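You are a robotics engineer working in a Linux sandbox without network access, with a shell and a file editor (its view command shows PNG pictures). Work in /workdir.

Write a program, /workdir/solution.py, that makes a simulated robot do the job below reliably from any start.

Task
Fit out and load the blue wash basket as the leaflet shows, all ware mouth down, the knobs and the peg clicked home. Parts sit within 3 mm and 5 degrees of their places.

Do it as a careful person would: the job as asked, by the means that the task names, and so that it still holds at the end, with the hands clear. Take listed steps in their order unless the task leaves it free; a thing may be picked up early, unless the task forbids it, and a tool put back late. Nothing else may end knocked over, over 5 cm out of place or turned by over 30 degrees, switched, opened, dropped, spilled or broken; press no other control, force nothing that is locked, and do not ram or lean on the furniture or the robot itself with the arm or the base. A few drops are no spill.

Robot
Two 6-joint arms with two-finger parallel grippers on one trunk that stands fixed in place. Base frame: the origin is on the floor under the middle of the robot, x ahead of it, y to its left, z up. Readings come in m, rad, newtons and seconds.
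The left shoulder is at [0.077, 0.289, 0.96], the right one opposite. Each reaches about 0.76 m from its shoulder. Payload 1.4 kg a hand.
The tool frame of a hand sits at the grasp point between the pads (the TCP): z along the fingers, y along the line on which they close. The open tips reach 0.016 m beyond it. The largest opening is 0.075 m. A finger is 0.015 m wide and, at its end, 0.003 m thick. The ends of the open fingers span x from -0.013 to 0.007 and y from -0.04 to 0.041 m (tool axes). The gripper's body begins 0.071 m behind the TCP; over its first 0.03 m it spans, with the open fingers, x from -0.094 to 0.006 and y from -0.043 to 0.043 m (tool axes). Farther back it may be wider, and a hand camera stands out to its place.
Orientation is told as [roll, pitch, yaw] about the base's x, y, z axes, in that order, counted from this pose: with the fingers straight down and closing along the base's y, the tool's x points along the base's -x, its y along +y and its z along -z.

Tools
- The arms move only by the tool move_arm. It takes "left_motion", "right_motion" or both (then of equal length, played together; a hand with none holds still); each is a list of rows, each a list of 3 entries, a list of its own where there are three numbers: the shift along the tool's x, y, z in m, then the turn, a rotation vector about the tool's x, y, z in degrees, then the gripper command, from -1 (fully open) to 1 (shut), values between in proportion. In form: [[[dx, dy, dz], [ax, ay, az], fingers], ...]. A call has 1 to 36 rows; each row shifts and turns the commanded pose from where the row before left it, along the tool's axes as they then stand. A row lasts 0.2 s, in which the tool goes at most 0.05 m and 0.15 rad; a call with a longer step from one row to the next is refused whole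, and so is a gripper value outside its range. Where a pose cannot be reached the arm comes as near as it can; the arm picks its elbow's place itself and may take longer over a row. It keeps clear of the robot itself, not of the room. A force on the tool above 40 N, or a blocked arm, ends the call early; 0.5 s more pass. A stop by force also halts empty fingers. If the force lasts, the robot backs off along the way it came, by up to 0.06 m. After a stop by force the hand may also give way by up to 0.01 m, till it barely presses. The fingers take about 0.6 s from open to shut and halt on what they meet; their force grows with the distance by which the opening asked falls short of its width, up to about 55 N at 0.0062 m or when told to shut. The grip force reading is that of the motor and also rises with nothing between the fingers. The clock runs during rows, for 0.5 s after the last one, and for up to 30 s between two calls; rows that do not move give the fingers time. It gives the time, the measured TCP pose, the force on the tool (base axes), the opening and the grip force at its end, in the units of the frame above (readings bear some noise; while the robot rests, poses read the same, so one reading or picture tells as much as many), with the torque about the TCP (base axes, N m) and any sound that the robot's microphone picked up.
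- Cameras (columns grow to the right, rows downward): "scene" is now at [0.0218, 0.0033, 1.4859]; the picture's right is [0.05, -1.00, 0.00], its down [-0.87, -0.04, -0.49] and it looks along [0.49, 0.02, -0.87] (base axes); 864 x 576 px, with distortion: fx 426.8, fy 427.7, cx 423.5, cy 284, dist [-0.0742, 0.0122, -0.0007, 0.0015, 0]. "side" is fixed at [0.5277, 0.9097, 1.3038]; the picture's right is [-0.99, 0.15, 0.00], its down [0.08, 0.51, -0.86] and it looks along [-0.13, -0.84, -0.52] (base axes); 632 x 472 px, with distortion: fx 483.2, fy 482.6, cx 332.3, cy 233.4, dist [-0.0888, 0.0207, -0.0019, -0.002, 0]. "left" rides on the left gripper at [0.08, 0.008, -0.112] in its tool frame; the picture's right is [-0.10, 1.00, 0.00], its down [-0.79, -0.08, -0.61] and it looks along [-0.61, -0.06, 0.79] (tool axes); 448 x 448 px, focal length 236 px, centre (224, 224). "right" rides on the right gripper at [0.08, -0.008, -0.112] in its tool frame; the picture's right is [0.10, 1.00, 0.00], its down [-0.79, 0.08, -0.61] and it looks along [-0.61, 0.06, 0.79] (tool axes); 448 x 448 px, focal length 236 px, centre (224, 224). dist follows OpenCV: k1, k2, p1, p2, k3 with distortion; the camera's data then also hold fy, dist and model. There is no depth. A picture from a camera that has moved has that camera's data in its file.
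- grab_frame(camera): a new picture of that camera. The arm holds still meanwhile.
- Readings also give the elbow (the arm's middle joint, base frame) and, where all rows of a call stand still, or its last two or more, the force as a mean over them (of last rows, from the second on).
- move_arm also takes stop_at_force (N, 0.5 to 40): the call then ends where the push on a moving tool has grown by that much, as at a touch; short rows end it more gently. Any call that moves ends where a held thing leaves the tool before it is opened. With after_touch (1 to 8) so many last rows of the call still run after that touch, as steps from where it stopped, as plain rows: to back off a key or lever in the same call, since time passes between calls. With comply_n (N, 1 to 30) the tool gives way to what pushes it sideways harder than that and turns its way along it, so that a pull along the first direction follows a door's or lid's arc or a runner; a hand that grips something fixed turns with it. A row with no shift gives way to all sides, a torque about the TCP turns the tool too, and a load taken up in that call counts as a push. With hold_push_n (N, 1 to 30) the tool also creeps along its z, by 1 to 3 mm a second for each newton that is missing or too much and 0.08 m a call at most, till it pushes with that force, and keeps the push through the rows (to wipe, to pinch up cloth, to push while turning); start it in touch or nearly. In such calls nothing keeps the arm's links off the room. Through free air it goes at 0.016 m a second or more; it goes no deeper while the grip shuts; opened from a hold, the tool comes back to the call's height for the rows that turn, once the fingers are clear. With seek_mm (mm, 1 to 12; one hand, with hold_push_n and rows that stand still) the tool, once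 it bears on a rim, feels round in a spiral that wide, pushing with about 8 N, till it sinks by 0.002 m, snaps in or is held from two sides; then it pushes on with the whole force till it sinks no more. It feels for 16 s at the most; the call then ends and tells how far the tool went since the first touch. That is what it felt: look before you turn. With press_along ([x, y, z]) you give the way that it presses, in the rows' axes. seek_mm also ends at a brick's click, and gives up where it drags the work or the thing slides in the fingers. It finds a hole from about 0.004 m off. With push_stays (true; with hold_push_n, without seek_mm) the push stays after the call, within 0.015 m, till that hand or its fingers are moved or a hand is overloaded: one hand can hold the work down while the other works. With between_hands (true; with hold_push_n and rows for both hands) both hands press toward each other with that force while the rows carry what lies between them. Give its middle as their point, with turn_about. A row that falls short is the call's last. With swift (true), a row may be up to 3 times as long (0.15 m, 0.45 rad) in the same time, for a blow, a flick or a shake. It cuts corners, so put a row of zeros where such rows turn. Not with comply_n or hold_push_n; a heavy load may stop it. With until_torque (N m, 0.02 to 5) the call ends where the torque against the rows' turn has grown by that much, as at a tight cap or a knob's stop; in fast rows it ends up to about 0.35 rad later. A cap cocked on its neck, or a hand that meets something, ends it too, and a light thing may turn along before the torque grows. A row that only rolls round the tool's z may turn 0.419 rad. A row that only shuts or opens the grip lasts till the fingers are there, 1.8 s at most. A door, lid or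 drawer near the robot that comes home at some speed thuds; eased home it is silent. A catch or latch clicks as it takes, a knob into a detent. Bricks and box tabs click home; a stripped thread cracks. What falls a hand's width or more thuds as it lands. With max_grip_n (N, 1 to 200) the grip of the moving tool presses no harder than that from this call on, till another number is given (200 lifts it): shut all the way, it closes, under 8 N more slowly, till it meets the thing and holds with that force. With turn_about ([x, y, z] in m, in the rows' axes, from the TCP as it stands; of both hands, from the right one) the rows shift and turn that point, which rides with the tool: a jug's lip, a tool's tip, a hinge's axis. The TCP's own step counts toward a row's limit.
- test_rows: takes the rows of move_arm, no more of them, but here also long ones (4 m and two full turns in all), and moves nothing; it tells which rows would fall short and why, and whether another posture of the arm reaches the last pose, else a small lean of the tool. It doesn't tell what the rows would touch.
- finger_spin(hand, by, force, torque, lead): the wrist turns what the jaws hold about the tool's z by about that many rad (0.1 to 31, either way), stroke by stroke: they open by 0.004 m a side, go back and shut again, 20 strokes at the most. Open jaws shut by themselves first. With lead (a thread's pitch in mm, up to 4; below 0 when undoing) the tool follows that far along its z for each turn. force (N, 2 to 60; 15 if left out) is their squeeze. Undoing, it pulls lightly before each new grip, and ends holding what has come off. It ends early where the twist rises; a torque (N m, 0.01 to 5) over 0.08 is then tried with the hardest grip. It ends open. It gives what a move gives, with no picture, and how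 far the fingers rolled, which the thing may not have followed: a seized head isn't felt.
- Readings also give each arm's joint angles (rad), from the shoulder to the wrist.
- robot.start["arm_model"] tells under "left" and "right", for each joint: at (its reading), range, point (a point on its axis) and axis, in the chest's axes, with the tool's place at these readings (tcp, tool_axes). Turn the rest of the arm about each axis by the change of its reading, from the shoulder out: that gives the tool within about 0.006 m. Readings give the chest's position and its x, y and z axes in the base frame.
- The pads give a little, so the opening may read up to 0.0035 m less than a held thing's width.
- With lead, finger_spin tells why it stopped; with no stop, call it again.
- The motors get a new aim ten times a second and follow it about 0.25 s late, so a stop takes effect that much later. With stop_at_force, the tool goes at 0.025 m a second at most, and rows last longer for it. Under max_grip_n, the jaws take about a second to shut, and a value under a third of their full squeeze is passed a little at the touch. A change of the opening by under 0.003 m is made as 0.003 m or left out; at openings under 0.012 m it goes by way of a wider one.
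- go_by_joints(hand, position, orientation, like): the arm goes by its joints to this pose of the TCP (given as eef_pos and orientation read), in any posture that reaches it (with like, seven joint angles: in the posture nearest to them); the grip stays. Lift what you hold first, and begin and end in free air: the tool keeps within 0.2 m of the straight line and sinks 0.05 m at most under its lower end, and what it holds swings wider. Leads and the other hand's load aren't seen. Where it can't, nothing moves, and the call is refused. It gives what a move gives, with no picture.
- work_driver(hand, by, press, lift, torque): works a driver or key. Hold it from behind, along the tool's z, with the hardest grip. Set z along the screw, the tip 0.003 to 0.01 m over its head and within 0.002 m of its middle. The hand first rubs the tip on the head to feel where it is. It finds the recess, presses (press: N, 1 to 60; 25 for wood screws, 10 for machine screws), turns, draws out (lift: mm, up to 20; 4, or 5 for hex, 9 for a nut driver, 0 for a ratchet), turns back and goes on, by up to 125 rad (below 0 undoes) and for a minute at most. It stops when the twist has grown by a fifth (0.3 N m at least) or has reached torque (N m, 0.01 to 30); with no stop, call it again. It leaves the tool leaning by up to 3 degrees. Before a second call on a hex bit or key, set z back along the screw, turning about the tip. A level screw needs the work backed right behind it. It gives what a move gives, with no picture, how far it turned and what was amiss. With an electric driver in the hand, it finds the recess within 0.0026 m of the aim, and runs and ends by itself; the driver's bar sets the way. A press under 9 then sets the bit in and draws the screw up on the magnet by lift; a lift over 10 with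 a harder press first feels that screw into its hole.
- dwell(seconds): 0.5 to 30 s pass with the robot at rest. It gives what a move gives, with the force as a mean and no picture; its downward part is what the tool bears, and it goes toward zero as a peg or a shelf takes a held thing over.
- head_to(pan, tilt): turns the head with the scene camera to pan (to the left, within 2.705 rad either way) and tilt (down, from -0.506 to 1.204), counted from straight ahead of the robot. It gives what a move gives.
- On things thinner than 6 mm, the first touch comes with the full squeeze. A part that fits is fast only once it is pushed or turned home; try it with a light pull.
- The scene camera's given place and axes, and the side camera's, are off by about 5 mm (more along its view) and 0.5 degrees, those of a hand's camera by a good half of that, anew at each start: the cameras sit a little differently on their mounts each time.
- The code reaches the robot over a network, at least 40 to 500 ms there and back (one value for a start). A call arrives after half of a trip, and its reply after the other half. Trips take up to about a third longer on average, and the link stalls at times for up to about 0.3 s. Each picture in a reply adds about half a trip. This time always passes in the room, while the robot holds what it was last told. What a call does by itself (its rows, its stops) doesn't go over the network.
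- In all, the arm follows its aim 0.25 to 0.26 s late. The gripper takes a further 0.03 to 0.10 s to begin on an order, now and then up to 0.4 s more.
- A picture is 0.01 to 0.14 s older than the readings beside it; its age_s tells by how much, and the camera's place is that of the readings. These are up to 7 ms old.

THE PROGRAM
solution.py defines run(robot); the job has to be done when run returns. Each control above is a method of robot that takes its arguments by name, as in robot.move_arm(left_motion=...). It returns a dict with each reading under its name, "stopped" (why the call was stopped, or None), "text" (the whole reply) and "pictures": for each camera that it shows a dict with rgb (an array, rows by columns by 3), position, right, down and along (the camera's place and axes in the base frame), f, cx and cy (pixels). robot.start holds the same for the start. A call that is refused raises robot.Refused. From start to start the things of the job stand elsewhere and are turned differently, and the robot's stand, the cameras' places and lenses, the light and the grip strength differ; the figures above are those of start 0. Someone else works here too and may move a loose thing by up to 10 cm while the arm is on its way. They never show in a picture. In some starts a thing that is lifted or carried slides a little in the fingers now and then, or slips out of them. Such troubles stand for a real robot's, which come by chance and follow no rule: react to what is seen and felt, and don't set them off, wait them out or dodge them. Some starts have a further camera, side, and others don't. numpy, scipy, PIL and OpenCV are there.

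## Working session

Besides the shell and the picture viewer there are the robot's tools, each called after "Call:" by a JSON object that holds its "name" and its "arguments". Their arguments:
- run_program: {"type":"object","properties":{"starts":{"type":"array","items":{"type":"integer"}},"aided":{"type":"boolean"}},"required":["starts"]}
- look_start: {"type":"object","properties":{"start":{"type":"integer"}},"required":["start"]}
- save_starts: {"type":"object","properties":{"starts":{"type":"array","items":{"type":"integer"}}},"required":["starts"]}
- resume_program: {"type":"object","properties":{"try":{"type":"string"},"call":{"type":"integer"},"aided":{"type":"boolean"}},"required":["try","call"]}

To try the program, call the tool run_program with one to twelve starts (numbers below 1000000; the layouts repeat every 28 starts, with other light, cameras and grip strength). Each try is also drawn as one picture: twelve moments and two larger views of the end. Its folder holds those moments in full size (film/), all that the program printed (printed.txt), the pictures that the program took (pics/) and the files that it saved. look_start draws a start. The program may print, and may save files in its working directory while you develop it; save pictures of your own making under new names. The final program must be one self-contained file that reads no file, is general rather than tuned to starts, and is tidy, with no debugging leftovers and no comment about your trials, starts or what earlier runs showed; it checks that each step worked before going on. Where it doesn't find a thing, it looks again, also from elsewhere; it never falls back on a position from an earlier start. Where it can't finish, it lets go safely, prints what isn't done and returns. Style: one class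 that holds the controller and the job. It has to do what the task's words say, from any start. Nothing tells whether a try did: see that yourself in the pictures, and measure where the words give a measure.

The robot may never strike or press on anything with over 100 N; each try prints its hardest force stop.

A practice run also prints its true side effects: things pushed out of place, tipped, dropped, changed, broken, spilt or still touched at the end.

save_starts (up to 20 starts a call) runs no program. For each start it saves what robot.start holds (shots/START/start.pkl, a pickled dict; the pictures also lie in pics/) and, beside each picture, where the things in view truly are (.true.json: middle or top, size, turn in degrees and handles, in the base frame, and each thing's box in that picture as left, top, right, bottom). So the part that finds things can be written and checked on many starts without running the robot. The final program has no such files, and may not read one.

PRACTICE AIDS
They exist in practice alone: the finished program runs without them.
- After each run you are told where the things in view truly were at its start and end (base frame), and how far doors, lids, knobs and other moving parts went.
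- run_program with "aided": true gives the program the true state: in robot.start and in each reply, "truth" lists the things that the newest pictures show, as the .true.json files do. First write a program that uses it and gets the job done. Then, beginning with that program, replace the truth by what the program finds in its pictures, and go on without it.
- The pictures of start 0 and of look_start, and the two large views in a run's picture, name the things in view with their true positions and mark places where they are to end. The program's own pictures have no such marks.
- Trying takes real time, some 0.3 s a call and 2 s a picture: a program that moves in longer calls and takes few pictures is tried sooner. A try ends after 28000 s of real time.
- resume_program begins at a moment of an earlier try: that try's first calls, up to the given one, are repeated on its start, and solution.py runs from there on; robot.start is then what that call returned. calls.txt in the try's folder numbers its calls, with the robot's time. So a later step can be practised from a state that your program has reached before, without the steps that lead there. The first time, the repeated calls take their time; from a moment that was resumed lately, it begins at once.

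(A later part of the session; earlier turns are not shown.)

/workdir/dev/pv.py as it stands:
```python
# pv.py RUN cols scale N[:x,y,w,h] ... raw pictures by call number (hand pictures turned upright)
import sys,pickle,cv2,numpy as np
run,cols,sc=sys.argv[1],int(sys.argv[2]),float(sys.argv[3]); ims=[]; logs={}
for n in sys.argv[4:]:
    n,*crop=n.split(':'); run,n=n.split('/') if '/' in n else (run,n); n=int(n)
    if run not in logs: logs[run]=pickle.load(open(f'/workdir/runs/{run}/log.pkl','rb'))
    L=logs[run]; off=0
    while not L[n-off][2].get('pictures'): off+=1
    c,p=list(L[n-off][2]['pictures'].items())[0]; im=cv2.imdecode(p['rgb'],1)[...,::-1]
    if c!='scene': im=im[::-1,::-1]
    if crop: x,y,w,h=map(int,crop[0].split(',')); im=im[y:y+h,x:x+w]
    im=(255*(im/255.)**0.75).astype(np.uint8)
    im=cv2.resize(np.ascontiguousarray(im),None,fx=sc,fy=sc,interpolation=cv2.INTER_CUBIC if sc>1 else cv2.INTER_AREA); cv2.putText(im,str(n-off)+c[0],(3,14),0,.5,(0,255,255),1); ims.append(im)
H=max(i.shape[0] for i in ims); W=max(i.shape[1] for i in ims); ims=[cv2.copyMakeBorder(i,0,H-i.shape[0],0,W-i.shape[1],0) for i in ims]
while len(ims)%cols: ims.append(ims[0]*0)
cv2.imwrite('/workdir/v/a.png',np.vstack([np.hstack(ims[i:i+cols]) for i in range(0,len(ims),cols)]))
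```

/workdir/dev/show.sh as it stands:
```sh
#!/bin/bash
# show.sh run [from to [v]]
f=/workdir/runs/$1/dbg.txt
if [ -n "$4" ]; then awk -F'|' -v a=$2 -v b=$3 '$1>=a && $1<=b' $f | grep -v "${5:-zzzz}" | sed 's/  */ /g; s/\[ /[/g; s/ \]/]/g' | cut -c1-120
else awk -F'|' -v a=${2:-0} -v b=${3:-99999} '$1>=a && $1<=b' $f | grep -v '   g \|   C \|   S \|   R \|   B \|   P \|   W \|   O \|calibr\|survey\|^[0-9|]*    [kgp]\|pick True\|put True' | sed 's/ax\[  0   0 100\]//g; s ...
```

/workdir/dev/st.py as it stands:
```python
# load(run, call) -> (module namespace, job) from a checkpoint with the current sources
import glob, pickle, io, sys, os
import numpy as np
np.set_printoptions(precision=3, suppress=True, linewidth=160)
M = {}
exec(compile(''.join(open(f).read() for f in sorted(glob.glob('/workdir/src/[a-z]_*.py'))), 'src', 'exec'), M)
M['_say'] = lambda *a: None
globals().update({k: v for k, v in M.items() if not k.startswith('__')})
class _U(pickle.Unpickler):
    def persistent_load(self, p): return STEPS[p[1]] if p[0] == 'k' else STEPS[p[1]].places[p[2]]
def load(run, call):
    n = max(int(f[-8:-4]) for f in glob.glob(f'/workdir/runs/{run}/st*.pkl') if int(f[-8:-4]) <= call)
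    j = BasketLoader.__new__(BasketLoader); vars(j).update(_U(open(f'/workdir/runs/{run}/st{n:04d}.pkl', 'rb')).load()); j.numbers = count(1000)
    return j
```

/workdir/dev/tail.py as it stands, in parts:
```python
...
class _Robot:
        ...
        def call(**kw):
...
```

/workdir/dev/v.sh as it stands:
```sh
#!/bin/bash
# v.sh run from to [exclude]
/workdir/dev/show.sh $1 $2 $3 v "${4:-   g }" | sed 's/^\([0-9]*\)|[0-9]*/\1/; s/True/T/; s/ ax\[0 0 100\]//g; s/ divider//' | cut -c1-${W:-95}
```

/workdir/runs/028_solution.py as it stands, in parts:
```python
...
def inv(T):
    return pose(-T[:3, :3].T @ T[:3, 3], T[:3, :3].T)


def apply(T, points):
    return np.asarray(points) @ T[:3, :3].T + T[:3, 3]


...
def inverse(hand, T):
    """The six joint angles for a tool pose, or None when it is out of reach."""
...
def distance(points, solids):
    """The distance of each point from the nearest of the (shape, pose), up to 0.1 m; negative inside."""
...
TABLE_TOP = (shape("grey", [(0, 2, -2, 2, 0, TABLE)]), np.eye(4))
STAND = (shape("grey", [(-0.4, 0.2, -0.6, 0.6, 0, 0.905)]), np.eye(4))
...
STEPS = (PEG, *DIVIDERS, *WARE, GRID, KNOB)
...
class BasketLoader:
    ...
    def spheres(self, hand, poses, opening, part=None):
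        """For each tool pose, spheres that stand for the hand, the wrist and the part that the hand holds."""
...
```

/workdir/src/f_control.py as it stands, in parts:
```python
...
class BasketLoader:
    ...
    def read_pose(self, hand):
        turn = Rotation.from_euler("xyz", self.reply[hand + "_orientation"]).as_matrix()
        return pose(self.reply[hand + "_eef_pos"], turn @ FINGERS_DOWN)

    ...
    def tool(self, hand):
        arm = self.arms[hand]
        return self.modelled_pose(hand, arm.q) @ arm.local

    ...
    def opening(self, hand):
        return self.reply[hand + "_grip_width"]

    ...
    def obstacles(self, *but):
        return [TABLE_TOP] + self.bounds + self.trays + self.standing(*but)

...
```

Call:
{"name": "run_program", "arguments": {"starts": [230,231,233,234]}}

```text
start 230: the program ran to its end; ended at 2135 s after 974 calls; force stops 0; side effects: none; picture: runs/028_start230/film.png
truly, at the start (base frame, m): wash basket middle [0.508, 0.126, 0.789], turned -78.0 degrees; lower divider middle [0.413, 0.427, 0.767], turned -88.0 degrees; upper divider middle [0.481, 0.43, 0.767], turned -88.0 degrees; lower divider middle [0.447, 0.428, 0.767], turned -88.0 degrees; upper divider middle [0.515, 0.431, 0.767], turned -88.0 degrees; sauce pot middle [0.568, -0.16, 0.779], turned -90.0 degrees; sauce pot middle [0.485, -0.077, 0.779], turned -90.0 degrees; sauce pot middle [0.651, -0.243, 0.779], turned -90.0 degrees; tasting cup middle [0.485, -0.243, 0.781], turned -90.0 degrees; tasting cup middle [0.651, -0.077, 0.781], turned -90.0 degrees; tasting cup middle [0.485, -0.16, 0.781], turned -90.0 degrees; milk pot middle [0.568, -0.243, 0.779], turned -90.0 degrees; milk pot middle [0.568, -0.077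, 0.779], turned -90.0 degrees; milk pot middle [0.651, -0.16, 0.779], turned -90.0 degrees; hold-down grid middle [0.628, 0.435, 0.761], turned -88.0 degrees; lock knob middle [0.393, -0.053, 0.758], turned 31.0 degrees
truly, at the end (base frame, m): wash basket middle [0.439, 0.097, 0.789], turned -90.0 degrees; lower divider middle [0.482, 0.098, 0.767], turned 90.0 degrees; upper divider middle [0.449, 0.13, 0.767], turned -180.0 degrees; lower divider middle [0.416, 0.097, 0.767], turned 90.0 degrees; upper divider middle [0.449, 0.065, 0.767], turned 180.0 degrees; sauce pot middle [0.514, 0.098, 0.779], turned -55.0 degrees; sauce pot middle [0.515, 0.162, 0.779], turned -79.0 degrees; sauce pot middle [0.515, 0.032, 0.779], turned -45.0 degrees; tasting cup middle [0.451, 0.098, 0.781], turned -63.0 degrees; tasting cup middle [0.45, 0.032, 0.781], turned -21.0 degrees; tasting cup middle [0.449, 0.162, 0.781], turned -61.0 degrees; milk pot middle [0.385, 0.163, 0.779], turned -49.0 degrees; milk pot middle [0.385, 0.098, 0.779], turned -61.0 degrees; milk pot middle [0.385, 0.032, 0.779], turned -50.0 degrees; hold-down grid middle [0.45, 0.096, 0.833], turned -90.0 degrees; lock knob middle [0.449, 0.209, 0.835], turned 120.0 degrees
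cpu 310 calls 974

start 231: the program ran to its end; ended at 1653 s after 827 calls; force stops 0; side effects: none; picture: runs/028_start231/film.png
truly, at the start (base frame, m): wash basket middle [0.472, 0.168, 0.789], turned 16.0 degrees; lower divider middle [0.367, 0.488, 0.767], turned -90.0 degrees; upper divider middle [0.435, 0.488, 0.767], turned -90.0 degrees; lower divider middle [0.401, 0.488, 0.767], turned -90.0 degrees; upper divider middle [0.469, 0.488, 0.767], turned -90.0 degrees; sauce pot middle [0.518, -0.156, 0.779], turned -88.0 degrees; sauce pot middle [0.433, -0.075, 0.779], turned -88.0 degrees; sauce pot middle [0.603, -0.237, 0.779], turned -88.0 degrees; tasting cup middle [0.437, -0.241, 0.781], turned -88.0 degrees; tasting cup middle [0.599, -0.071, 0.781], turned -88.0 degrees; tasting cup middle [0.435, -0.158, 0.781], turned -88.0 degrees; milk pot middle [0.52, -0.239, 0.779], turned -88.0 degrees; milk pot middle [0.516, -0.073, 0.779], turned -88.0 degrees; milk pot middle [0.601, -0.154, 0.779], turned -88.0 degrees; hold-down grid middle [0.582, 0.488, 0.761], turned -90.0 degrees; lock knob middle [0.525, -0.293, 0.754], turned 3.0 degrees
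truly, at the end (base frame, m): wash basket middle [0.396, 0.108, 0.789], turned -89.0 degrees; lower divider middle [0.439, 0.108, 0.767], turned 91.0 degrees; upper divider middle [0.405, 0.141, 0.767], turned -179.0 degrees; lower divider middle [0.373, 0.107, 0.767], turned 91.0 degrees; upper divider middle [0.407, 0.075, 0.767], turned -179.0 degrees; sauce pot middle [0.471, 0.109, 0.779], turned -59.0 degrees; sauce pot middle [0.47, 0.174, 0.779], turned -89.0 degrees; sauce pot middle [0.473, 0.044, 0.779], turned -34.0 degrees; tasting cup middle [0.406, 0.173, 0.781], turned -50.0 degrees; tasting cup middle [0.406, 0.044, 0.781], turned -145.0 degrees; tasting cup middle [0.407, 0.108, 0.781], turned -70.0 degrees; milk pot middle [0.341, 0.172, 0.779], turned -49.0 degrees; milk pot middle [0.341, 0.106, 0.779], turned -67.0 degrees; milk pot middle [0.341, 0.04, 0.779], turned -46.0 degrees; hold-down grid middle [0.407, 0.107, 0.833], turned -89.0 degrees; lock knob middle [0.408, -0.004, 0.835], turned 165.0 degrees
cpu 276 calls 827

start 233: the program ran to its end; ended at 1926 s after 849 calls; force stops 0; side effects: none; picture: runs/028_start233/film.png
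truly, at the start (base frame, m): wash basket middle [0.463, 0.037, 0.789], turned -177.0 degrees; lower divider middle [0.413, 0.355, 0.767], turned -91.0 degrees; upper divider middle [0.481, 0.354, 0.767], turned -91.0 degrees; lower divider middle [0.447, 0.355, 0.767], turned -91.0 degrees; upper divider middle [0.515, 0.354, 0.767], turned -91.0 degrees; sauce pot middle [0.568, -0.26, 0.779], turned -90.0 degrees; sauce pot middle [0.485, -0.177, 0.779], turned -90.0 degrees; sauce pot middle [0.651, -0.343, 0.779], turned -90.0 degrees; tasting cup middle [0.485, -0.343, 0.781], turned -90.0 degrees; tasting cup middle [0.651, -0.177, 0.781], turned -90.0 degrees; tasting cup middle [0.485, -0.26, 0.781], turned -90.0 degrees; milk pot middle [0.568, -0.343, 0.779], turned -90.0 degrees; milk pot middle [0.568, -0.177, 0.779], turned -90.0 degrees; milk pot middle [0.651, -0.26, 0.779], turned -90.0 degrees; hold-down grid middle [0.696, 0.368, 0.761], turned 178.0 degrees; lock knob middle [0.41, -0.177, 0.758], turned -90.0 degrees
truly, at the end (base frame, m): wash basket middle [0.435, -0.003, 0.789], turned -91.0 degrees; lower divider middle [0.478, -0.004, 0.767], turned 89.0 degrees; upper divider middle [0.446, 0.03, 0.767], turned 179.0 degrees; lower divider middle [0.413, -0.002, 0.767], turned 89.0 degrees; upper divider middle [0.445, -0.036, 0.767], turned 179.0 degrees; sauce pot middle [0.512, 0.061, 0.779], turned -53.0 degrees; sauce pot middle [0.511, -0.003, 0.779], turned -80.0 degrees; sauce pot middle [0.51, -0.068, 0.779], turned -53.0 degrees; tasting cup middle [0.446, -0.003, 0.781], turned -43.0 degrees; tasting cup middle [0.445, -0.069, 0.781], turned -151.0 degrees; tasting cup middle [0.448, 0.064, 0.781], turned -33.0 degrees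; milk pot middle [0.381, -0.001, 0.779], turned -31.0 degrees; milk pot middle [0.383, 0.064, 0.779], turned -53.0 degrees; milk pot middle [0.38, -0.066, 0.779], turned -51.0 degrees; hold-down grid middle [0.446, -0.004, 0.833], turned 89.0 degrees; lock knob middle [0.448, 0.108, 0.835], turned -53.0 degrees
cpu 266 calls 849

start 234: the program ran to its end; ended at 1814 s after 887 calls; force stops 0; side effects: none; picture: runs/028_start234/film.png
truly, at the start (base frame, m): wash basket middle [0.371, 0.125, 0.789], turned -6.0 degrees; lower divider middle [0.308, 0.473, 0.767], turned -95.0 degrees; upper divider middle [0.376, 0.468, 0.767], turned -95.0 degrees; lower divider middle [0.342, 0.47, 0.767], turned -95.0 degrees; upper divider middle [0.41, 0.465, 0.767], turned -95.0 degrees; sauce pot middle [0.468, -0.16, 0.779], turned -90.0 degrees; sauce pot middle [0.385, -0.077, 0.779], turned -90.0 degrees; sauce pot middle [0.551, -0.243, 0.779], turned -90.0 degrees; tasting cup middle [0.385, -0.243, 0.781], turned -90.0 degrees; tasting cup middle [0.551, -0.077, 0.781], turned -90.0 degrees; tasting cup middle [0.385, -0.16, 0.781], turned -90.0 degrees; milk pot middle [0.468, -0.243, 0.779], turned -90.0 degrees; milk pot middle [0.468, -0.077, 0.779], turned -90.0 degrees; milk pot middle [0.551, -0.16, 0.779], turned -90.0 degrees; hold-down grid middle [0.57, 0.519, 0.761], turned -101.0 degrees; lock knob middle [0.279, -0.075, 0.758], turned -16.0 degrees
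truly, at the end (base frame, m): wash basket middle [0.389, 0.1, 0.789], turned -88.0 degrees; lower divider middle [0.433, 0.101, 0.767], turned 91.0 degrees; upper divider middle [0.398, 0.133, 0.767], turned -179.0 degrees; lower divider middle [0.366, 0.099, 0.767], turned 92.0 degrees; upper divider middle [0.401, 0.067, 0.767], turned -179.0 degrees; sauce pot middle [0.465, 0.102, 0.779], turned -69.0 degrees; sauce pot middle [0.462, 0.167, 0.779], turned -128.0 degrees; sauce pot middle [0.466, 0.037, 0.779], turned -66.0 degrees; tasting cup middle [0.4, 0.099, 0.781], turned -56.0 degrees; tasting cup middle [0.401, 0.035, 0.781], turned -102.0 degrees; tasting cup middle [0.397, 0.164, 0.781], turned -64.0 degrees; milk pot middle [0.335, 0.098, 0.779], turned -50.0 degrees; milk pot middle [0.333, 0.164, 0.779], turned -71.0 degrees; milk pot middle [0.338, 0.033, 0.779], turned -142.0 degrees; hold-down grid middle [0.4, 0.1, 0.833], turned -89.0 degrees; lock knob middle [0.396, 0.211, 0.835], turned 34.0 degrees
cpu 291 calls 887
```

```bash
cd /workdir; ls runs/028_start230 | grep -v '^o0\|^st0' | head; ls runs/028_start230/film; for s in 230 231 233 234; do echo == $s; dev/show.sh 028_start$s | grep -v 'PLAN.*-> place\|Push 3 \|CHECK.*True \[\|STEP.*True\|drag\|holder' | grep -v 'Push' | cut -c1-100; done
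```

```text
calls.txt
dbg.txt
ex0248.pkl
ex0706.pkl
ex0900.pkl
ex0934.pkl
film
film.png
log.pkl
pics
00_0s.png
01_51s.png
02_94s.png
03_201s.png
04_321s.png
05_501s.png
06_739s.png
07_922s.png
08_1137s.png
09_1477s.png
10_1818s.png
11_2135s.png
== 230
48 examine knob True [387 -59 758] 1.96 lift 13 hole -18
52 examine knob True [355 -232 755] ax[-41 -1 91] 1.77 lift 13 hole -9
56 examine peg True [396 -229 758] ax[-13 -99 8] 1.83 lift 13
65 lift True roll 7 held
74 swung 14 [-1.7 -0.1 13.6]
117 SOUND heard: snap
121 CHECK peg True click 
241 STOP stopped in row 6 (left hand): the held thing left the tool; the commanded pose is now the m
241 put False
242 set_aside True
248 examine upper True [510 431 767] x[-3 100 0] 1.93 lift 13
376 CHECK sauce pot False [-1.2 2.1 0.1] 
541 CHECK tasting cup False [-0.7 -3.7 -0.1] 
569 CHECK tasting cup False [1.1 2.4 -0.] 
652 SOUND ched as far as the arm can: row 14 (row 14: the arm would meet the robot's body; short by 
697 STOP stopped in row 6 (right hand): the held thing left the tool; the commanded pose is now the 
700 lift False roll -0 gone
700 put False
706 examine milk pot True [649 -165 778] 1.90 lift 13
760 CHECK milk pot False [-2.3 2.1 0.2] 
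888 SOUND heard: snap
892 CHECK knob True click 
892 PLAN knob [351 -235 755] ax[-41 -1 91] right tilt -10 w22 cost 6 -> stage [403 -198 758]
895 pick False open 36.0 F 0
900 examine knob False [351 -235 755] ax[-41 -1 91] 0.90 lift 72
904 search knob True ['[347 -141 751] ax[94 -35 0]']
908 examine knob True [342 -140 751] ax[-32 -95 -3] 1.78 lift 13
908 PLAN knob [342 -140 751] ax[-32 -95 -3] right tilt -46 w22 cost 13 -> stage [403 -198 758]
934 examine knob True [412 -197 758] 1.94 lift 13 hole -6
968 SOUND heard: snap
972 CHECK knob True click 
== 231
48 examine knob True [370 -120 758] 1.98 lift 13 hole -12
52 examine knob True [518 -300 751] ax[3 -40 92] 1.85 lift 13 hole -1
56 examine peg True [295 -219 748] ax[72 69 0] 1.77 lift 13
67 pick False open 32.4 F 0
72 examine peg True [294 -220 750] ax[72 69 -7] 1.68 lift 13
83 pick False open 33.2 F 0
88 examine peg True [294 -220 750] ax[72 69 -8] 1.67 lift 13
100 pick False open 32.8 F 0
105 examine peg True [295 -219 749] ax[72 69 -6] 1.74 lift 13
113 pick False open 33.2 F 0
118 examine peg True [296 -219 750] ax[71 70 -4] 1.69 lift 13
126 lift True roll -11 held
135 swung 24 [-2.3 0.2 12.4]
154 SOUND heard: snap
158 CHECK peg True click 
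283 CHECK upper False [-1.2 0.1 7.6] 
438 CHECK sauce pot False [-1.8 2.4 0.1] 
499 pick False open 55.6 F 0
504 examine tasting cup True [403 -190 781] 1.90 lift 13
618 SOUND hed as far as the arm can: row 17 (row 17: the arm would meet the robot's body; short by 0
766 SOUND heard: snap
770 CHECK knob True click 
770 PLAN knob [523 -302 751] ax[3 -40 92] right tilt 18 w22 cost 6 -> stage [344 -71 758]
779 lift True roll 6 held
795 examine knob True [343 -73 758] 1.97 lift 13 hole -13
821 SOUND heard: snap
825 CHECK knob True click 
== 233
48 examine knob True [403 -178 758] 1.97 lift 13 hole -21
52 examine knob True [349 -216 755] ax[-98 20 6] 1.38 lift 72
56 examine peg True [414 -312 758] ax[-92 38 5] 1.89 lift 13
56 PLAN peg [414 -312 758] ax[-92 38 5] right tilt -75 w20 cost 15 -> stage [422 -32 758] ax[-48 88 
80 examine peg True [419 -35 760] ax[-49 87 2] 1.47 lift 72
103 swung 35 [0. -0.4 9.6]
114 swung 13 [-0.1 -0.3 8.9]
133 SOUND heard: snap
137 CHECK peg True click 
389 CHECK sauce pot False [-2.1 1.6 0.1] 
666 CHECK milk pot False [-2.9 1.4 0.2] 
793 SOUND heard: snap
797 CHECK knob True click 
797 PLAN knob [351 -219 754] ax[-98 21 5] right tilt -75 w22 cost 15 -> stage [463 -291 758]
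819 examine knob True [465 -298 758] 1.95 lift 13 hole -11
843 SOUND heard: snap
847 CHECK knob True click 
== 234
48 examine knob True [278 -79 758] 1.96 lift 13 hole -24
52 examine knob True [279 -165 758] 1.94 lift 13 hole -5
56 examine peg True [289 -238 756] ax[-25 -97 6] 1.82 lift 13
56 PLAN peg [289 -238 756] ax[-25 -97 6] right tilt nan w31 cost 43 -> stage [382 66 758] ax[85 52 0
82 examine peg True [382 63 759] ax[84 55 1] 1.55 lift 72
100 swung 43 [0.1 0.1 12.5]
110 swung 30 [-0.2 0.2 12.1]
120 swung 30 [-0.1 0.2 12.]
131 swung 30 [0.1 0.2 11.7]
145 swung 30 [-0. 0.2 11.8]
156 swung 32 [-0.1 0.2 11.9]
157 put False
159 put False
161 put False
163 put False
166 set_aside True
172 examine peg True [289 -206 755] ax[-36 93 -1] 1.78 lift 13
180 lift True roll 11 held
187 swung 95 [-0.7 -0.1 11.2]
198 swung 95 [-0.7 -0.3 11.1]
207 swung 37 [-1. -0.4 11.]
214 swung 21 [-1. -0.1 11.]
240 SOUND heard: snap
244 CHECK peg True click 
390 pick False open 58.0 F 0
395 examine sauce pot True [342 -88 779] 1.71 lift 13
502 CHECK sauce pot False [-1.4 1.6 0.1] 
578 SOUND ed as far as the arm can: row 15 (row 15: the arm would meet the robot's body; short by 0.
606 STOP stopped in row 6 (left hand): the held thing left the tool; the commanded pose is now the m
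609 lift False roll -0 gone
609 put False
617 examine tasting cup True [551 -80 781] 1.95 lift 13
664 SOUND hed as far as the arm can: row 13 (row 13: the arm would meet the robot's body; short by 0
711 SOUND hed as far as the arm can: row 17 (row 17: the arm would meet the robot's body; short by 0
848 SOUND heard: snap
852 CHECK knob True click 
881 SOUND heard: snap
885 CHECK knob True click 
```

View /workdir/runs/028_start230/film.png

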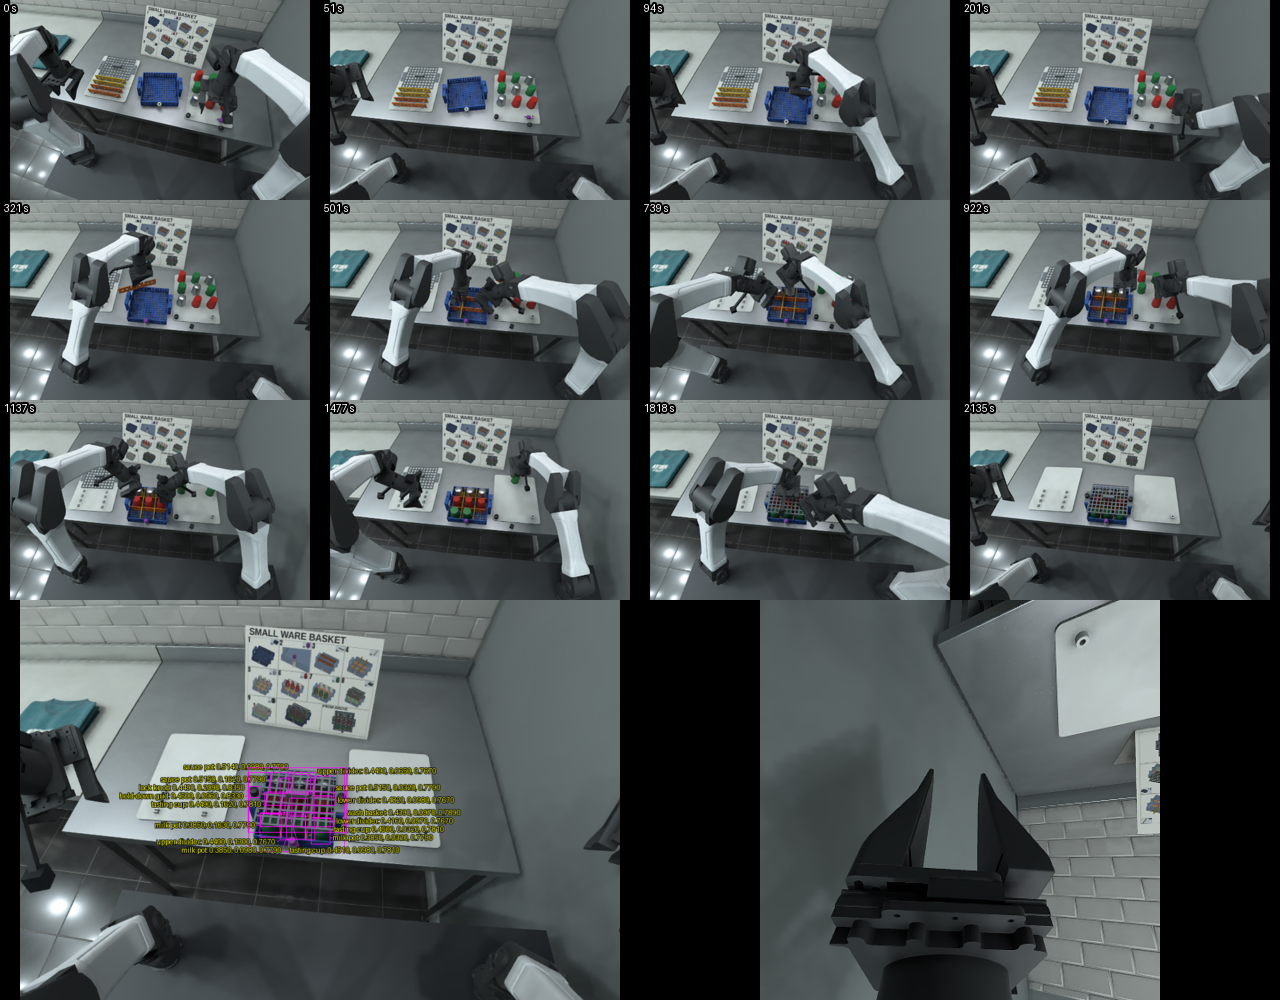

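```bash
cd /workdir; dev/v.sh 028_start231 56 127 'zzz' | grep -v '   P\|examine' | head -64; python3 dev/pv.py 028_start231 3 0.8 54 56 59
```

```text
56 P r knob table T 0.97 n62 s-0.2 [-4.7 -2.3 -0.1][0. 0. -0.1]
56 P r knob table T 0.98 n49 s-0.1 [2.3 0.5 0.][0. 0. -0.]
56 PLAN peg [295 -219 748] ax[72 69 0] right tilt 90 w20 cost 6 -> place [290 104 794] t3
59 P r peg table T 0.85 n60 s0.4 [1.2 0.7 -0.3][-0.1 0.1 0.1]
60 g T [-1.1 -0.8 0.1][-0. 0. -0.2] z41.5 [0.7 -0.1 0.]
61 g T [-1.5 -0.9 -0.4][-0.1 0.2 -0.1] z40.9 [-0.3 -1.5 0.8]
62 g T [1.9 0.5 -0.2][0. -0.1 0.] z41.2 [0.5 0. 0.4]
63 g T [1.7 0.5 0.5][0.1 -0.2 0.] z41.9 [1.2 -0.3 -0.9]
64 g T [1. 0.2 8.][0. -0.2 0.1] z27.4 [-3.1 -0.8 8.9]
65 g T [0.8 0.4 7.8][0. -0.2 0.1] z27.2 [-3.4 -2. 11.6]
66 g T [-0.4 -0.4 0.3][-0.1 0.1 -0.1] z41.7 [0. 0.1 0.2]
67 g T [0.1 -0.4 0.2][0. -0.1 -0.1] z71.9 [0. -0.1 -0.9]
67 pick False open 32.4 F 0
72 P r knob table T 0.97 n64 s-0.1 [-3.1 -2.3 0.][0. 0. 0.]
72 P r knob table T 0.98 n49 s-0.1 [2.4 2.2 0.][-0. -0. 0.]
72 PLAN peg [294 -220 750] ax[72 69 -7] right tilt 75 w20 cost 7 -> place [290 104 794] t3
75 P r peg table T 0.91 n63 s0.0 [0.4 0.8 -0.6][-0. -0.4 0.3]
76 g T [0.7 -1.6 6.1][-0.6 -0.2 -0.2] z48.3 [-0.9 0.3 5.4]
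77 g T [0.7 -1.5 5.7][-0.6 -0.3 -0.2] z47.8 [1.3 1.1 6.5]
78 g T [0.7 -1.6 5.7][-0.7 -0.4 -0.1] z47.9 [0.4 1.1 6.8]
79 g T [0.7 -1.7 5.7][-0.7 -0.4 -0.1] z47.8 [-0.9 0.3 7.6]
80 g T [-0.4 -0.2 25.9][-1.4 -0.5 0.1] z46.4 [-7.1 2.3 20.]
81 g T [-0.1 -0.7 26.][-1.5 -0.6 0.1] z46.5 [-5.7 1.9 18.3]
82 g T [1.6 -3.7 6.4][-1.7 -0.3 0.1] z48.5 [-2.2 1.4 8.]
83 g T [-0.2 -0.8 -0.6][1.1 0.6 -0.6] z77.9 [0.3 -0.1 -0.3]
83 pick False open 33.2 F 0
88 P r knob table T 0.97 n65 s-0.0 [-1.5 -0.7 0.][0. 0. 0.1]
88 P r knob table T 0.97 n48 s-0.1 [1.9 0.7 -0.][-0. -0. -0.]
88 PLAN peg [294 -220 750] ax[72 69 -8] left tilt 75 w20 cost 8 -> place [290 104 794] t3
92 P l peg table T 0.92 n65 s0.4 [7.3 -2.2 0.9][0.9 -0.3 0.3]
93 g T [-1. -1.5 0.4][-0.1 0.1 -0.2] z72.3 [-1.4 1.7 0.5]
94 P l peg table T 0.95 n60 s0.4 [0.2 0.7 0.4][0.7 0.3 -0.1]
95 g T [3.2 -5.2 10.7][-1.6 -0.9 -0.] z54.9 [1. -0.2 5.6]
96 g T [2.8 -4.5 9.8][-1.5 -1. -0.2] z54.0 [-0.3 -0.2 3.8]
97 g T [3. -4.5 10.2][-1.4 -0.9 -0.2] z54.3 [-2.7 1.1 3.8]
98 g T [3.2 -4.7 10.2][-1.4 -0.9 -0.1] z54.4 [-1.2 0.7 6.1]
99 g T [3.2 -4.7 10.2][-1.4 -0.9 -0.1] z54.4 [-1.2 0.4 4.4]
100 g T [0.3 1.7 -4.3][0.5 0.4 0.3] z80.0 [0.3 -0.6 -1.2]
100 pick False open 32.8 F 0
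105 P r knob table T 0.96 n66 s-0.1 [-1.7 -0.2 -0.][-0. -0. -0.]
105 P r knob table T 0.98 n49 s-0.2 [0.6 -0.4 -0.][-0. -0. 0.]
105 PLAN peg [295 -219 749] ax[72 69 -6] right tilt 90 w20 cost 9 -> place [290 104 794] t3
108 P r peg table T 0.82 n58 s0.4 [-0.4 -0.6 -0.3][-0.5 -0.5 0.1]
109 g T [-0.9 0.1 -0.5][0.3 0.2 -0.1] z42.0 [0.6 -1.1 -0.5]
110 g T [3. 0.7 7.5][-0.2 -1.1 -0.3] z28.1 [-2.1 -0.2 7.9]
111 g T [3. 0.4 7.3][-0.2 -1. -0.2] z27.9 [-2.5 -0.3 8.7]
112 g T [1.4 -0.4 1.1][-0.3 -0.3 0.2] z43.6 [-0.2 -1. -0.6]
113 g T [1.8 1.4 2.4][0.4 -0.4 -0.] z76.0 [0.1 0. -0.1]
113 pick False open 33.2 F 0
118 P r knob table T 0.96 n67 s-0.1 [-1.8 -0.5 -0.][0. 0. 0.]
118 P r knob table T 0.97 n48 s-0.1 [2.6 1. 0.][-0. 0. -0.]
118 PLAN peg [296 -219 750] ax[71 70 -4] right tilt 75 w20 cost 9 -> place [290 104 794] t4
121 P r peg table T 0.88 n63 s0.1 [-1.8 -0.7 -0.7][0.5 0.5 0.1]
122 g T [0.4 -0.9 0.5][-0.1 -0.3 0.1] z43.1 [0.1 -0.2 0.5]
123 g T [-1.2 0.1 0.4][-0.3 0.1 -0.1] z21.4 [-0.4 -0.7 1.]
124 pick T open 19.8 F 37
125 g T [1.9 0.7 0.1][-0. 0.1 -0.] z70.3 [-0.2 0.3 -0.8]
126 P r peg right T 0.88 n52 s-0.0 [0.4 0.6 -0.8][-0.2 -0.5 -0.1]
126 lift T roll -11 held
```

View /workdir/v/a.png

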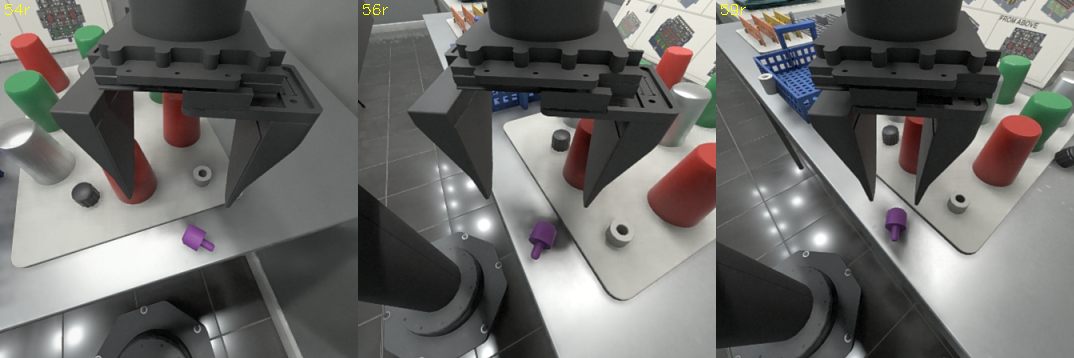

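```bash
cd /workdir; cat > dev/near.py <<'E'
# near.py RUN hand call... : what is nearest to the hand at these calls
from st import *
run,hand=sys.argv[1:3]; L=pickle.load(open(f'/workdir/runs/{run}/log.pkl','rb'))
for c in map(int,sys.argv[3:]):
    j=load(run,c); j.reply=dict(L[c][2]); j.arms[hand].q=inverse(hand,j.read_pose(hand)); T=j.tool(hand)
    S=j.spheres(hand,[T],j.opening(hand))[0]; out=[]
    names={id(k.form):k.name for k in STEPS}; names.update({id(M[n]):n for n in ('BASKET','PEG_HOLDER','RAILS','WARE_TRAY','RACK_TRAY','BACKDROP')}); names[id(TABLE_TOP[0])]='table'; names[id(STAND[0])]='stand'
    for s in j.obstacles():
        d=distance(S[:,:3],[s])-S[:,3]; i=d.argmin(); out.append((round(d[i]*1e3,1),names[id(s[0])],(apply(inv(T),S[i,:3])*1e3).round().tolist(),(S[i]*1e3).round().tolist()))
    print(c,(T[:3,3]*1e3).round(),'z',T[:3,2].round(2),'x',T[:3,0].round(2),'F',j.reply[hand+'_wrist_force'],'tq',j.reply[hand+'_ft_torque'])
    for o in sorted(out)[:3]: print('    ',*o)
E
cd dev; python3 near.py 028_start231 right 64 76 80 110 123; python3 near.py 028_start231 left 95
```

```text
Traceback (most recent call last):
  File "/workdir/dev/near.py", line 9, in <module>
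    d=distance(S[:,:3],[s])-S[:,3]; i=d.argmin(); out.append((round(d[i]*1e3,1),names[id(s[0])],(apply(inv(T),S[i,:3])*1e3).round().tolist(),(S[i]*1e3).round().tolist()))
                                                                                ~~~~~^^^^^^^^^^
KeyError: 140390732271664
Traceback (most recent call last):
  File "/workdir/dev/near.py", line 9, in <module>
    d=distance(S[:,:3],[s])-S[:,3]; i=d.argmin(); out.append((round(d[i]*1e3,1),names[id(s[0])],(apply(inv(T),S[i,:3])*1e3).round().tolist(),(S[i]*1e3).round().tolist()))
                                                                                ~~~~~^^^^^^^^^^
KeyError: 139983662550128
```

```bash
cd /workdir/dev; sed -i "s/names\[id(s\[0\])\]/names.get(id(s[0]),s[0].colour+str(s[0].size.round(2)))/" near.py; python3 near.py 028_start231 right 64 76 80 110 123; python3 near.py 028_start231 left 95
```

```text
64 [ 297. -218.  767.] z [ 0. -0. -1.] x [-0.71 -0.7  -0.  ] F [-3.1, -0.8, 8.9] tq [0.38, -0.71, 0.05]
     6.2 peg [2.0, -17.0, 16.0] [307.0, -232.0, 751.0, 1.0]
     6.7 white[0.22 0.15 0.03] [-3.0, -20.0, 13.0] [313.0, -230.0, 755.0, 1.0]
     10.3 table [4.0, 20.0, 16.0] [280.0, -207.0, 751.0, 1.0]
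76 [ 293. -214.  788.] z [-0.12 -0.35 -0.93] x [-0.71 -0.62  0.33] F [-0.9, 0.3, 5.4] tq [0.22, -0.42, 0.07]
     19.8 peg [2.0, 18.0, 16.0] [277.0, -209.0, 770.0, 1.0]
     25.5 tasting cup [-82.0, -32.0, -83.0] [383.0, -157.0, 844.0, 16.0]
     29.1 table [2.0, 20.0, 16.0] [276.0, -207.0, 770.0, 1.0]
80 [ 295. -216.  786.] z [-0.11 -0.36 -0.93] x [-0.71 -0.62  0.33] F [-7.1, 2.3, 20.0] tq [0.79, -1.71, 0.45]
     16.1 peg [2.0, 18.0, 16.0] [280.0, -211.0, 769.0, 1.0]
     22.6 tasting cup [-82.0, -32.0, -83.0] [385.0, -158.0, 842.0, 16.0]
     27.1 table [2.0, 20.0, 16.0] [278.0, -209.0, 768.0, 1.0]
110 [ 298. -218.  768.] z [-0.04 -0.02 -1.  ] x [-0.72 -0.69  0.05] F [-2.1, -0.2, 7.9] tq [0.24, -0.75, -0.02]
     1.4 peg [4.0, -18.0, 16.0] [306.0, -234.0, 752.0, 1.0]
     6.4 white[0.22 0.15 0.03] [-3.0, -20.0, 13.0] [313.0, -231.0, 755.0, 1.0]
     10.5 table [2.0, -20.0, 16.0] [309.0, -234.0, 752.0, 1.0]
123 [ 293. -216.  761.] z [-0.08 -0.34 -0.94] x [-0.71 -0.64  0.3 ] F [-0.4, -0.7, 1.0] tq [0.01, 0.03, 0.02]
     1.7 table [2.0, 20.0, 16.0] [277.0, -209.0, 743.0, 1.0]
     5.1 peg [-3.0, -17.0, 13.0] [307.0, -230.0, 751.0, 1.0]
     5.6 white[0.22 0.15 0.03] [-9.0, -20.0, 9.0] [313.0, -228.0, 753.0, 1.0]
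95 [ 305. -220.  794.] z [-0.11 -0.34 -0.93] x [-0.72 -0.62  0.32] F [1.0, -0.2, 5.6] tq [0.23, -0.41, 0.07]
     17.6 peg [2.0, 17.0, 16.0] [290.0, -214.0, 777.0, 1.0]
     24.8 tasting cup [-82.0, -32.0, -83.0] [395.0, -163.0, 851.0, 16.0]
     32.8 white[0.03 0.03 0.04] [-9.0, -20.0, 9.0] [324.0, -232.0, 786.0, 1.0]
```

```bash
cd /workdir; W=130 dev/v.sh 028_start234 82 216 '   P\|   B\|   W\|   C' | grep -v ' g T \[[-0-9. ]*\]\[[-0-9. ]*\] z\(6\|7\|8\|9\|1..\)' | head -75; python3 dev/pv.py 028_start234 6 1.5 90:169,170,110,120 100:169,170,110,120 110:169,170,110,120 120:169,170,110,120 145:169,170,110,120 156:169,170,110,120
```

```text
82 examine peg T [382 63 759] ax[84 55 1] 1.55 lift 72 t20
82 PLAN peg [382 63 759] ax[84 55 1] left tilt 75 w20 cost 6 -> place [289 93 794] t3
86 g T [0.3 0.1 0.3][0.1 -0.2 0.3] z53.3 [0. -0.5 1.5]
87 g T [-2.1 1.4 -0.8][0.4 0.5 -0.1] z30.3 [-0.6 -0.1 1.2]
88 pick T open 19.7 F 37
92 g T [-0.2 -1.1 3.1][-0.1 -0. -0.1] z46.3 [0. 0.7 0.8]
94 S [-3.5 6.8 -4.4] [-0.5 0.9 0.] [1.3, -2.4, 0.5] 3.6
95 S [-2.8 7. -4.2] [-0.5 0.9 0.] [1.2, -3.3, 0.4] 3.6
96 S [-2.1 6.8 -4.1] [-0.5 0.9 0.] [1.8, -3.9, 0.1] 3.7
100 R [(84, 0.82, 48), (83, 0.82, 49), (71, 0.7, 42), (43, 0.97, 54), (43, 0.97, 54), (43, 0.97, 54), (42, 0.96, 53)
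100 swung 43 [0.1 0.1 12.5]
102 g T [0.4 -0.4 2.2][0.1 0. 0.1] z49.4 [1.2 -0.2 2.7]
104 S [-4.5 8.4 -2.5] [-0.5 0.9 0.] [1.5, -1.3, 1.3] 4.4
105 S [-3.7 7.2 -2.2] [-0.5 0.9 0.] [0.9, -2.5, 1.3] 4.4
106 S [-2.2 5. -3.1] [-0.5 0.9 0.] [1.3, -3.8, 0.4] 4.7
110 R [(31, 0.96, 54), (30, 0.96, 55), (30, 0.96, 55), (29, 0.96, 54), (29, 0.96, 53), (13, 0.63, 34), (-2, 0.68, 35
110 swung 30 [-0.2 0.2 12.1]
112 g T [-0. -1.3 2.][-0.4 -0.1 -0.2] z48.9 [0.4 0.4 1.9]
114 S [-4.1 8.8 -2.6] [-0.5 0.9 0.] [1.8, -3.1, -0.2] 5.2
115 S [-2.7 6.7 -2.] [-0.5 0.9 0.] [0.9, -2.9, 0.3] 5.4
116 S [-1.2 5.6 -2.6] [-0.5 0.9 0.] [2.6, -4.0, 0.3] 5.3
120 R [(30, 0.96, 55), (29, 0.96, 54), (29, 0.96, 53), (17, 0.69, 39), (4, 0.6, 32), (-5, 0.69, 37)]
120 swung 30 [-0.1 0.2 12.]
121 holder 1.7533283 [-14. -3. 0.]
123 g T [0.3 -0.6 4.2][-0.5 -0.2 0.2] z49.1 [0.7 0.4 2.4]
125 S [-2. 4.2 -3.3] [-0.5 0.9 0.] [0.3, -0.4, 1.2] 5.7
126 S [-1.5 3.7 -3.3] [-0.5 0.9 0.] [1.8, -2.3, 0.0] 5.1
127 S [-1. 3.9 -3.2] [-0.5 0.9 0.] [0.7, -1.0, 2.1] 5.5
131 R [(30, 0.96, 55), (30, 0.96, 55), (29, 0.96, 54), (17, 0.68, 38), (3, 0.59, 32), (-5, 0.67, 34)]
131 swung 30 [0.1 0.2 11.7]
132 holder 1.5317163 [-6. -6. 0.]
134 g T [0.5 -2.4 4.1][-0.4 -0.1 -0.] z48.7 [-0.8 -0.6 2.7]
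135 g T [0.4 -2.2 4.][-0.7 -0.2 -0.] z48.7 [1.1 -2.4 1.4]
136 g T [0.6 -2.3 4.1][-0.8 -0.3 0.] z48.8 [-0.3 2.2 1.4]
137 g T [0.8 -2.6 3.9][-0.3 -0.1 -0.] z48.6 [-0.3 2.2 0.9]
139 S [-1.6 4.3 -3.3] [-0.5 0.9 0.] [0.9, 0.3, 1.5] 5.0
140 S [-0.5 3.9 -3.2] [-0.5 0.9 0.] [0.1, -2.1, 3.1] 5.5
141 S [-0.1 3.4 -3.] [-0.5 0.9 0.] [1.5, -1.8, 3.3] 5.7
145 R [(30, 0.96, 55), (29, 0.96, 54), (29, 0.96, 54), (16, 0.67, 37), (3, 0.6, 32), (-5, 0.68, 35)]
145 swung 30 [-0. 0.2 11.8]
146 holder 4.5684376 [-10. -3. 0.]
148 g T [1.5 -0.9 4.1][-0. -0.1 0.1] z48.9 [0.5 -0.3 3.1]
150 S [-2.5 4.5 -3.8] [-0.5 0.9 0.] [0.9, -3.0, 1.7] 4.8
151 S [-1.3 4.2 -2.9] [-0.5 0.9 0.] [0.9, -1.1, 2.0] 5.2
152 S [-0.9 4. -2.5] [-0.5 0.9 0.] [0.4, -0.7, 2.4] 5.8
156 R [(32, 0.96, 53), (32, 0.96, 54), (32, 0.96, 54), (16, 0.61, 33), (10, 0.57, 30), (-5, 0.66, 33)]
156 swung 32 [-0.1 0.2 11.9]
157 holder 2.2191057 [-9. -3. 0.]
157 put False
159 put False
161 put False
162 g T [0.4 -0.1 -3.2][0.4 0.2 -0.] z202.8 [0.1 1.1 -0.9]
163 put False
166 set_aside T
172 examine peg T [289 -206 755] ax[-36 93 -1] 1.78 lift 13 t11
172 PLAN peg [289 -206 755] ax[-36 93 -1] right tilt 90 w20 cost 10 -> place [288 94 794] t4
176 g T [-0.3 0.4 -0.5][-0.1 0.3 0.4] z48.9 [0.1 -0.3 0.7]
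177 g T [0.4 0.7 0.5][0. 0.2 0.3] z28.2 [-0.1 0.2 0.]
178 pick T open 19.7 F 36
180 lift T roll 11 held
182 g T [-0.2 -0.4 0.1][-0.2 -0.2 -0.2] z38.3 [0. 1. 0.6]
184 S [2.3 2.3 1.5] [-0.5 -0.9 0.] [1.0, -0.2, -1.0] 4.7
187 R [(95, 0.78, 47), (92, 0.77, 46), (88, 0.69, 40), (81, 0.67, 40), (67, 0.5, 29), (48, 0.47, 27), (37, 0.75, 41)
187 swung 95 [-0.7 -0.1 11.2]
189 holder 111.45761 [-5. 9. 0.]
191 g T [-2.1 -0. -1.3][-0.1 0.6 -0.1] z33.7 [0.4 0.5 -0.1]
192 g T [0.8 -0.2 1.][0. -0.4 -0.] z36.0 [0.8 0.5 -0.6]
194 S [-0.7 -3.3 -2.2] [-0.5 -0.9 0.] [0.9, 1.5, -0.3] 4.9
195 S [0.3 -1.9 -0.8] [-0.5 -0.9 0.] [-0.1, 1.3, 1.9] 5.5
198 R [(96, 0.81, 47), (95, 0.82, 49), (94, 0.8, 48), (81, 0.6, 34), (76, 0.55, 31), (56, 0.37, 22), (35, 0.79, 42),
198 swung 95 [-0.7 -0.3 11.1]
200 holder 87.66502 [0. 0. 0.]
202 g T [-0.8 -0. -0.2][-0.1 -0.1 0.2] z34.9 [0.2 0.1 1.2]
204 S [-0.5 -1.1 -1.5] [-0.5 -0.9 0.] [1.1, 2.0, 0.5] 5.2
207 R [(98, 0.75, 44), (97, 0.78, 47), (96, 0.76, 45), (79, 0.67, 39), (75, 0.61, 35), (60, 0.34, 20), (37, 0.81, 45
```

View /workdir/v/a.png

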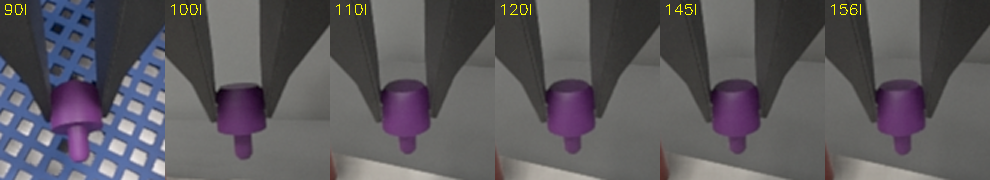

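```bash
cd /workdir; dev/v.sh 028_start234 566 582 'zzz' | cut -c1-90 | head -24; python3 - <<'E'
import pickle,sys
sys.path.insert(0,'dev')
from st import *
for run,c in (('028_start234',578),('028_start234',664),('028_start234',711),('028_start230',652),('028_start231',618)):
    L=pickle.load(open(f'runs/{run}/log.pkl','rb')); n,kw,q=L[c]; h=[k for k in kw if 'motion' in k][0][:-7]
    print(run,c,h,len(kw[h+'_motion']),[l[-150:] for l in q['text'].split('\n') if 'reach' in l]); print('  from',L[c-1][2][h+'_eef_pos'],L[c-1][2][h+'_orientation'],'to',q[h+'_eef_pos'],q[h+'_orientation'],q[h+'_joint angles'],'next',L[c+1][0],L[c+2][0],L[c+3][0])
E
```

```text
567 B r T 0.50 0.75 n215 [-0.6 0.6 -1.5][-0. 0.1 -0.1]
567 P r tasti basket T 0.79 n47 s1.1 [-0.4 -1.7 -0.][0. -0. 0.]
567 CHECK tasting cup T [0.6 -0.5 -0.] 
567 PLAN tasting cup [372 -250 780] right tilt 18 w39 cost 1 -> place [401 96 780] t8
570 P r tasti table T 0.90 n105 s0.2 [3.5 -2.3 -0.2][0.1 -0. -0.1]
571 g T [-0.2 0.5 -0.3][-0.1 -0. 0.2] z88.6 [-0.5 0.2 0.6]
572 g T [0.9 0.8 0.1][-0.1 -0.2 0.2] z67.0 [0.3 0.2 0.6]
573 pick T open 39.7 F 8
574 g T [-0.6 -0.5 0.9][-0. 0.1 -0.] z115.7 [0.3 0. -0.4]
575 P r tasti right T 0.92 n92 s0.6 [1.1 -0.1 -1.6][0.1 -2. -0.]
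577 P r tasti right T 0.79 n79 s0.8 [-0.5 -0.1 -0.][0.9 0.2 -0.4]
577 B r T 0.56 0.79 n268 [-0.5 0.2 -1.4][-0.1 0. -0.2]
578 SOUND ed as far as the arm can: row 15 (row 15: the arm would meet the robot's body; s
579 g sync left T [0. -0. 0.2][-0. -0. -0.]
581 W l T 0.49 0.63 n208
581 P l tasti right T 0.89 n35 s0.3 [1.1 1.4 -1.2][-0.6 0.6 0.1]
581 O T [[-0.4, 1.3, 53.3]]
582 g T [-0.1 -0.8 0.4][0.2 0.2 0.1] z111.1 [1.5 1.6 0.8]
028_start234 578 left 19 ["left hand out of reach, approached as far as the arm can: row 15 (row 15: the arm would meet the robot's body; short by 0.006 m and 0.035 rad)"]Traceback (most recent call last):
  File "<stdin>", line 6, in <module>
KeyError: 'left_eef_pos'
```

```bash
cd /workdir; python3 - <<'E'
import pickle,sys
sys.path.insert(0,'dev')
from st import *
for run,c in (('028_start234',578),('028_start234',664),('028_start234',711),('028_start230',652),('028_start231',618)):
    L=pickle.load(open(f'runs/{run}/log.pkl','rb')); n,kw,q=L[c]; h=[k for k in kw if 'motion' in k][0][:-7]
    b=next(L[i][2] for i in range(c-1,0,-1) if h+'_eef_pos' in L[i][2])
    print(run[-3:],c,h,len(kw[h+'_motion']),'from',b[h+'_eef_pos'],'to',q[h+'_eef_pos'],q[h+'_orientation'],q[h+'_joint angles'],q[h+'_elbow'])
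E
```

```text
234 578 left 19 from [0.3355, 0.3089, 0.979] to [0.2287, 0.2094, 0.9629] [0.063, -0.627, -0.698] [0.475, -0.773, 0.0, 2.449, 0.84, 1.503, -0.18] [-0.0861, 0.3752, 1.1489]
234 664 left 19 from [0.2179, 0.3954, 1.1055] to [0.1981, 0.2654, 1.0005] [0.002, -0.669, -0.235] [0.258, -0.981, 0.0, 2.342, 1.112, 1.587, 0.017] [-0.133, 0.3508, 1.1071]
234 711 left 22 from [0.3001, 0.3382, 0.9429] to [0.2009, 0.2284, 0.9546] [0.091, -0.555, -0.822] [0.438, -0.86, 0.0, 2.475, 0.976, 1.457, -0.326] [-0.1029, 0.377, 1.1318]
230 652 left 18 from [0.3357, 0.3263, 0.9403] to [0.2394, 0.2079, 0.9499] [0.009, -0.618, -0.634] [0.419, -0.71, 0.0, 2.475, 0.77, 1.456, -0.176] [-0.079, 0.362, 1.1599]
231 618 left 22 from [0.3002, 0.3398, 0.9481] to [0.2014, 0.2228, 0.9552] [0.077, -0.574, -0.838] [0.449, -0.86, 0.0, 2.478, 0.96, 1.436, -0.328] [-0.102, 0.378, 1.1319]
```

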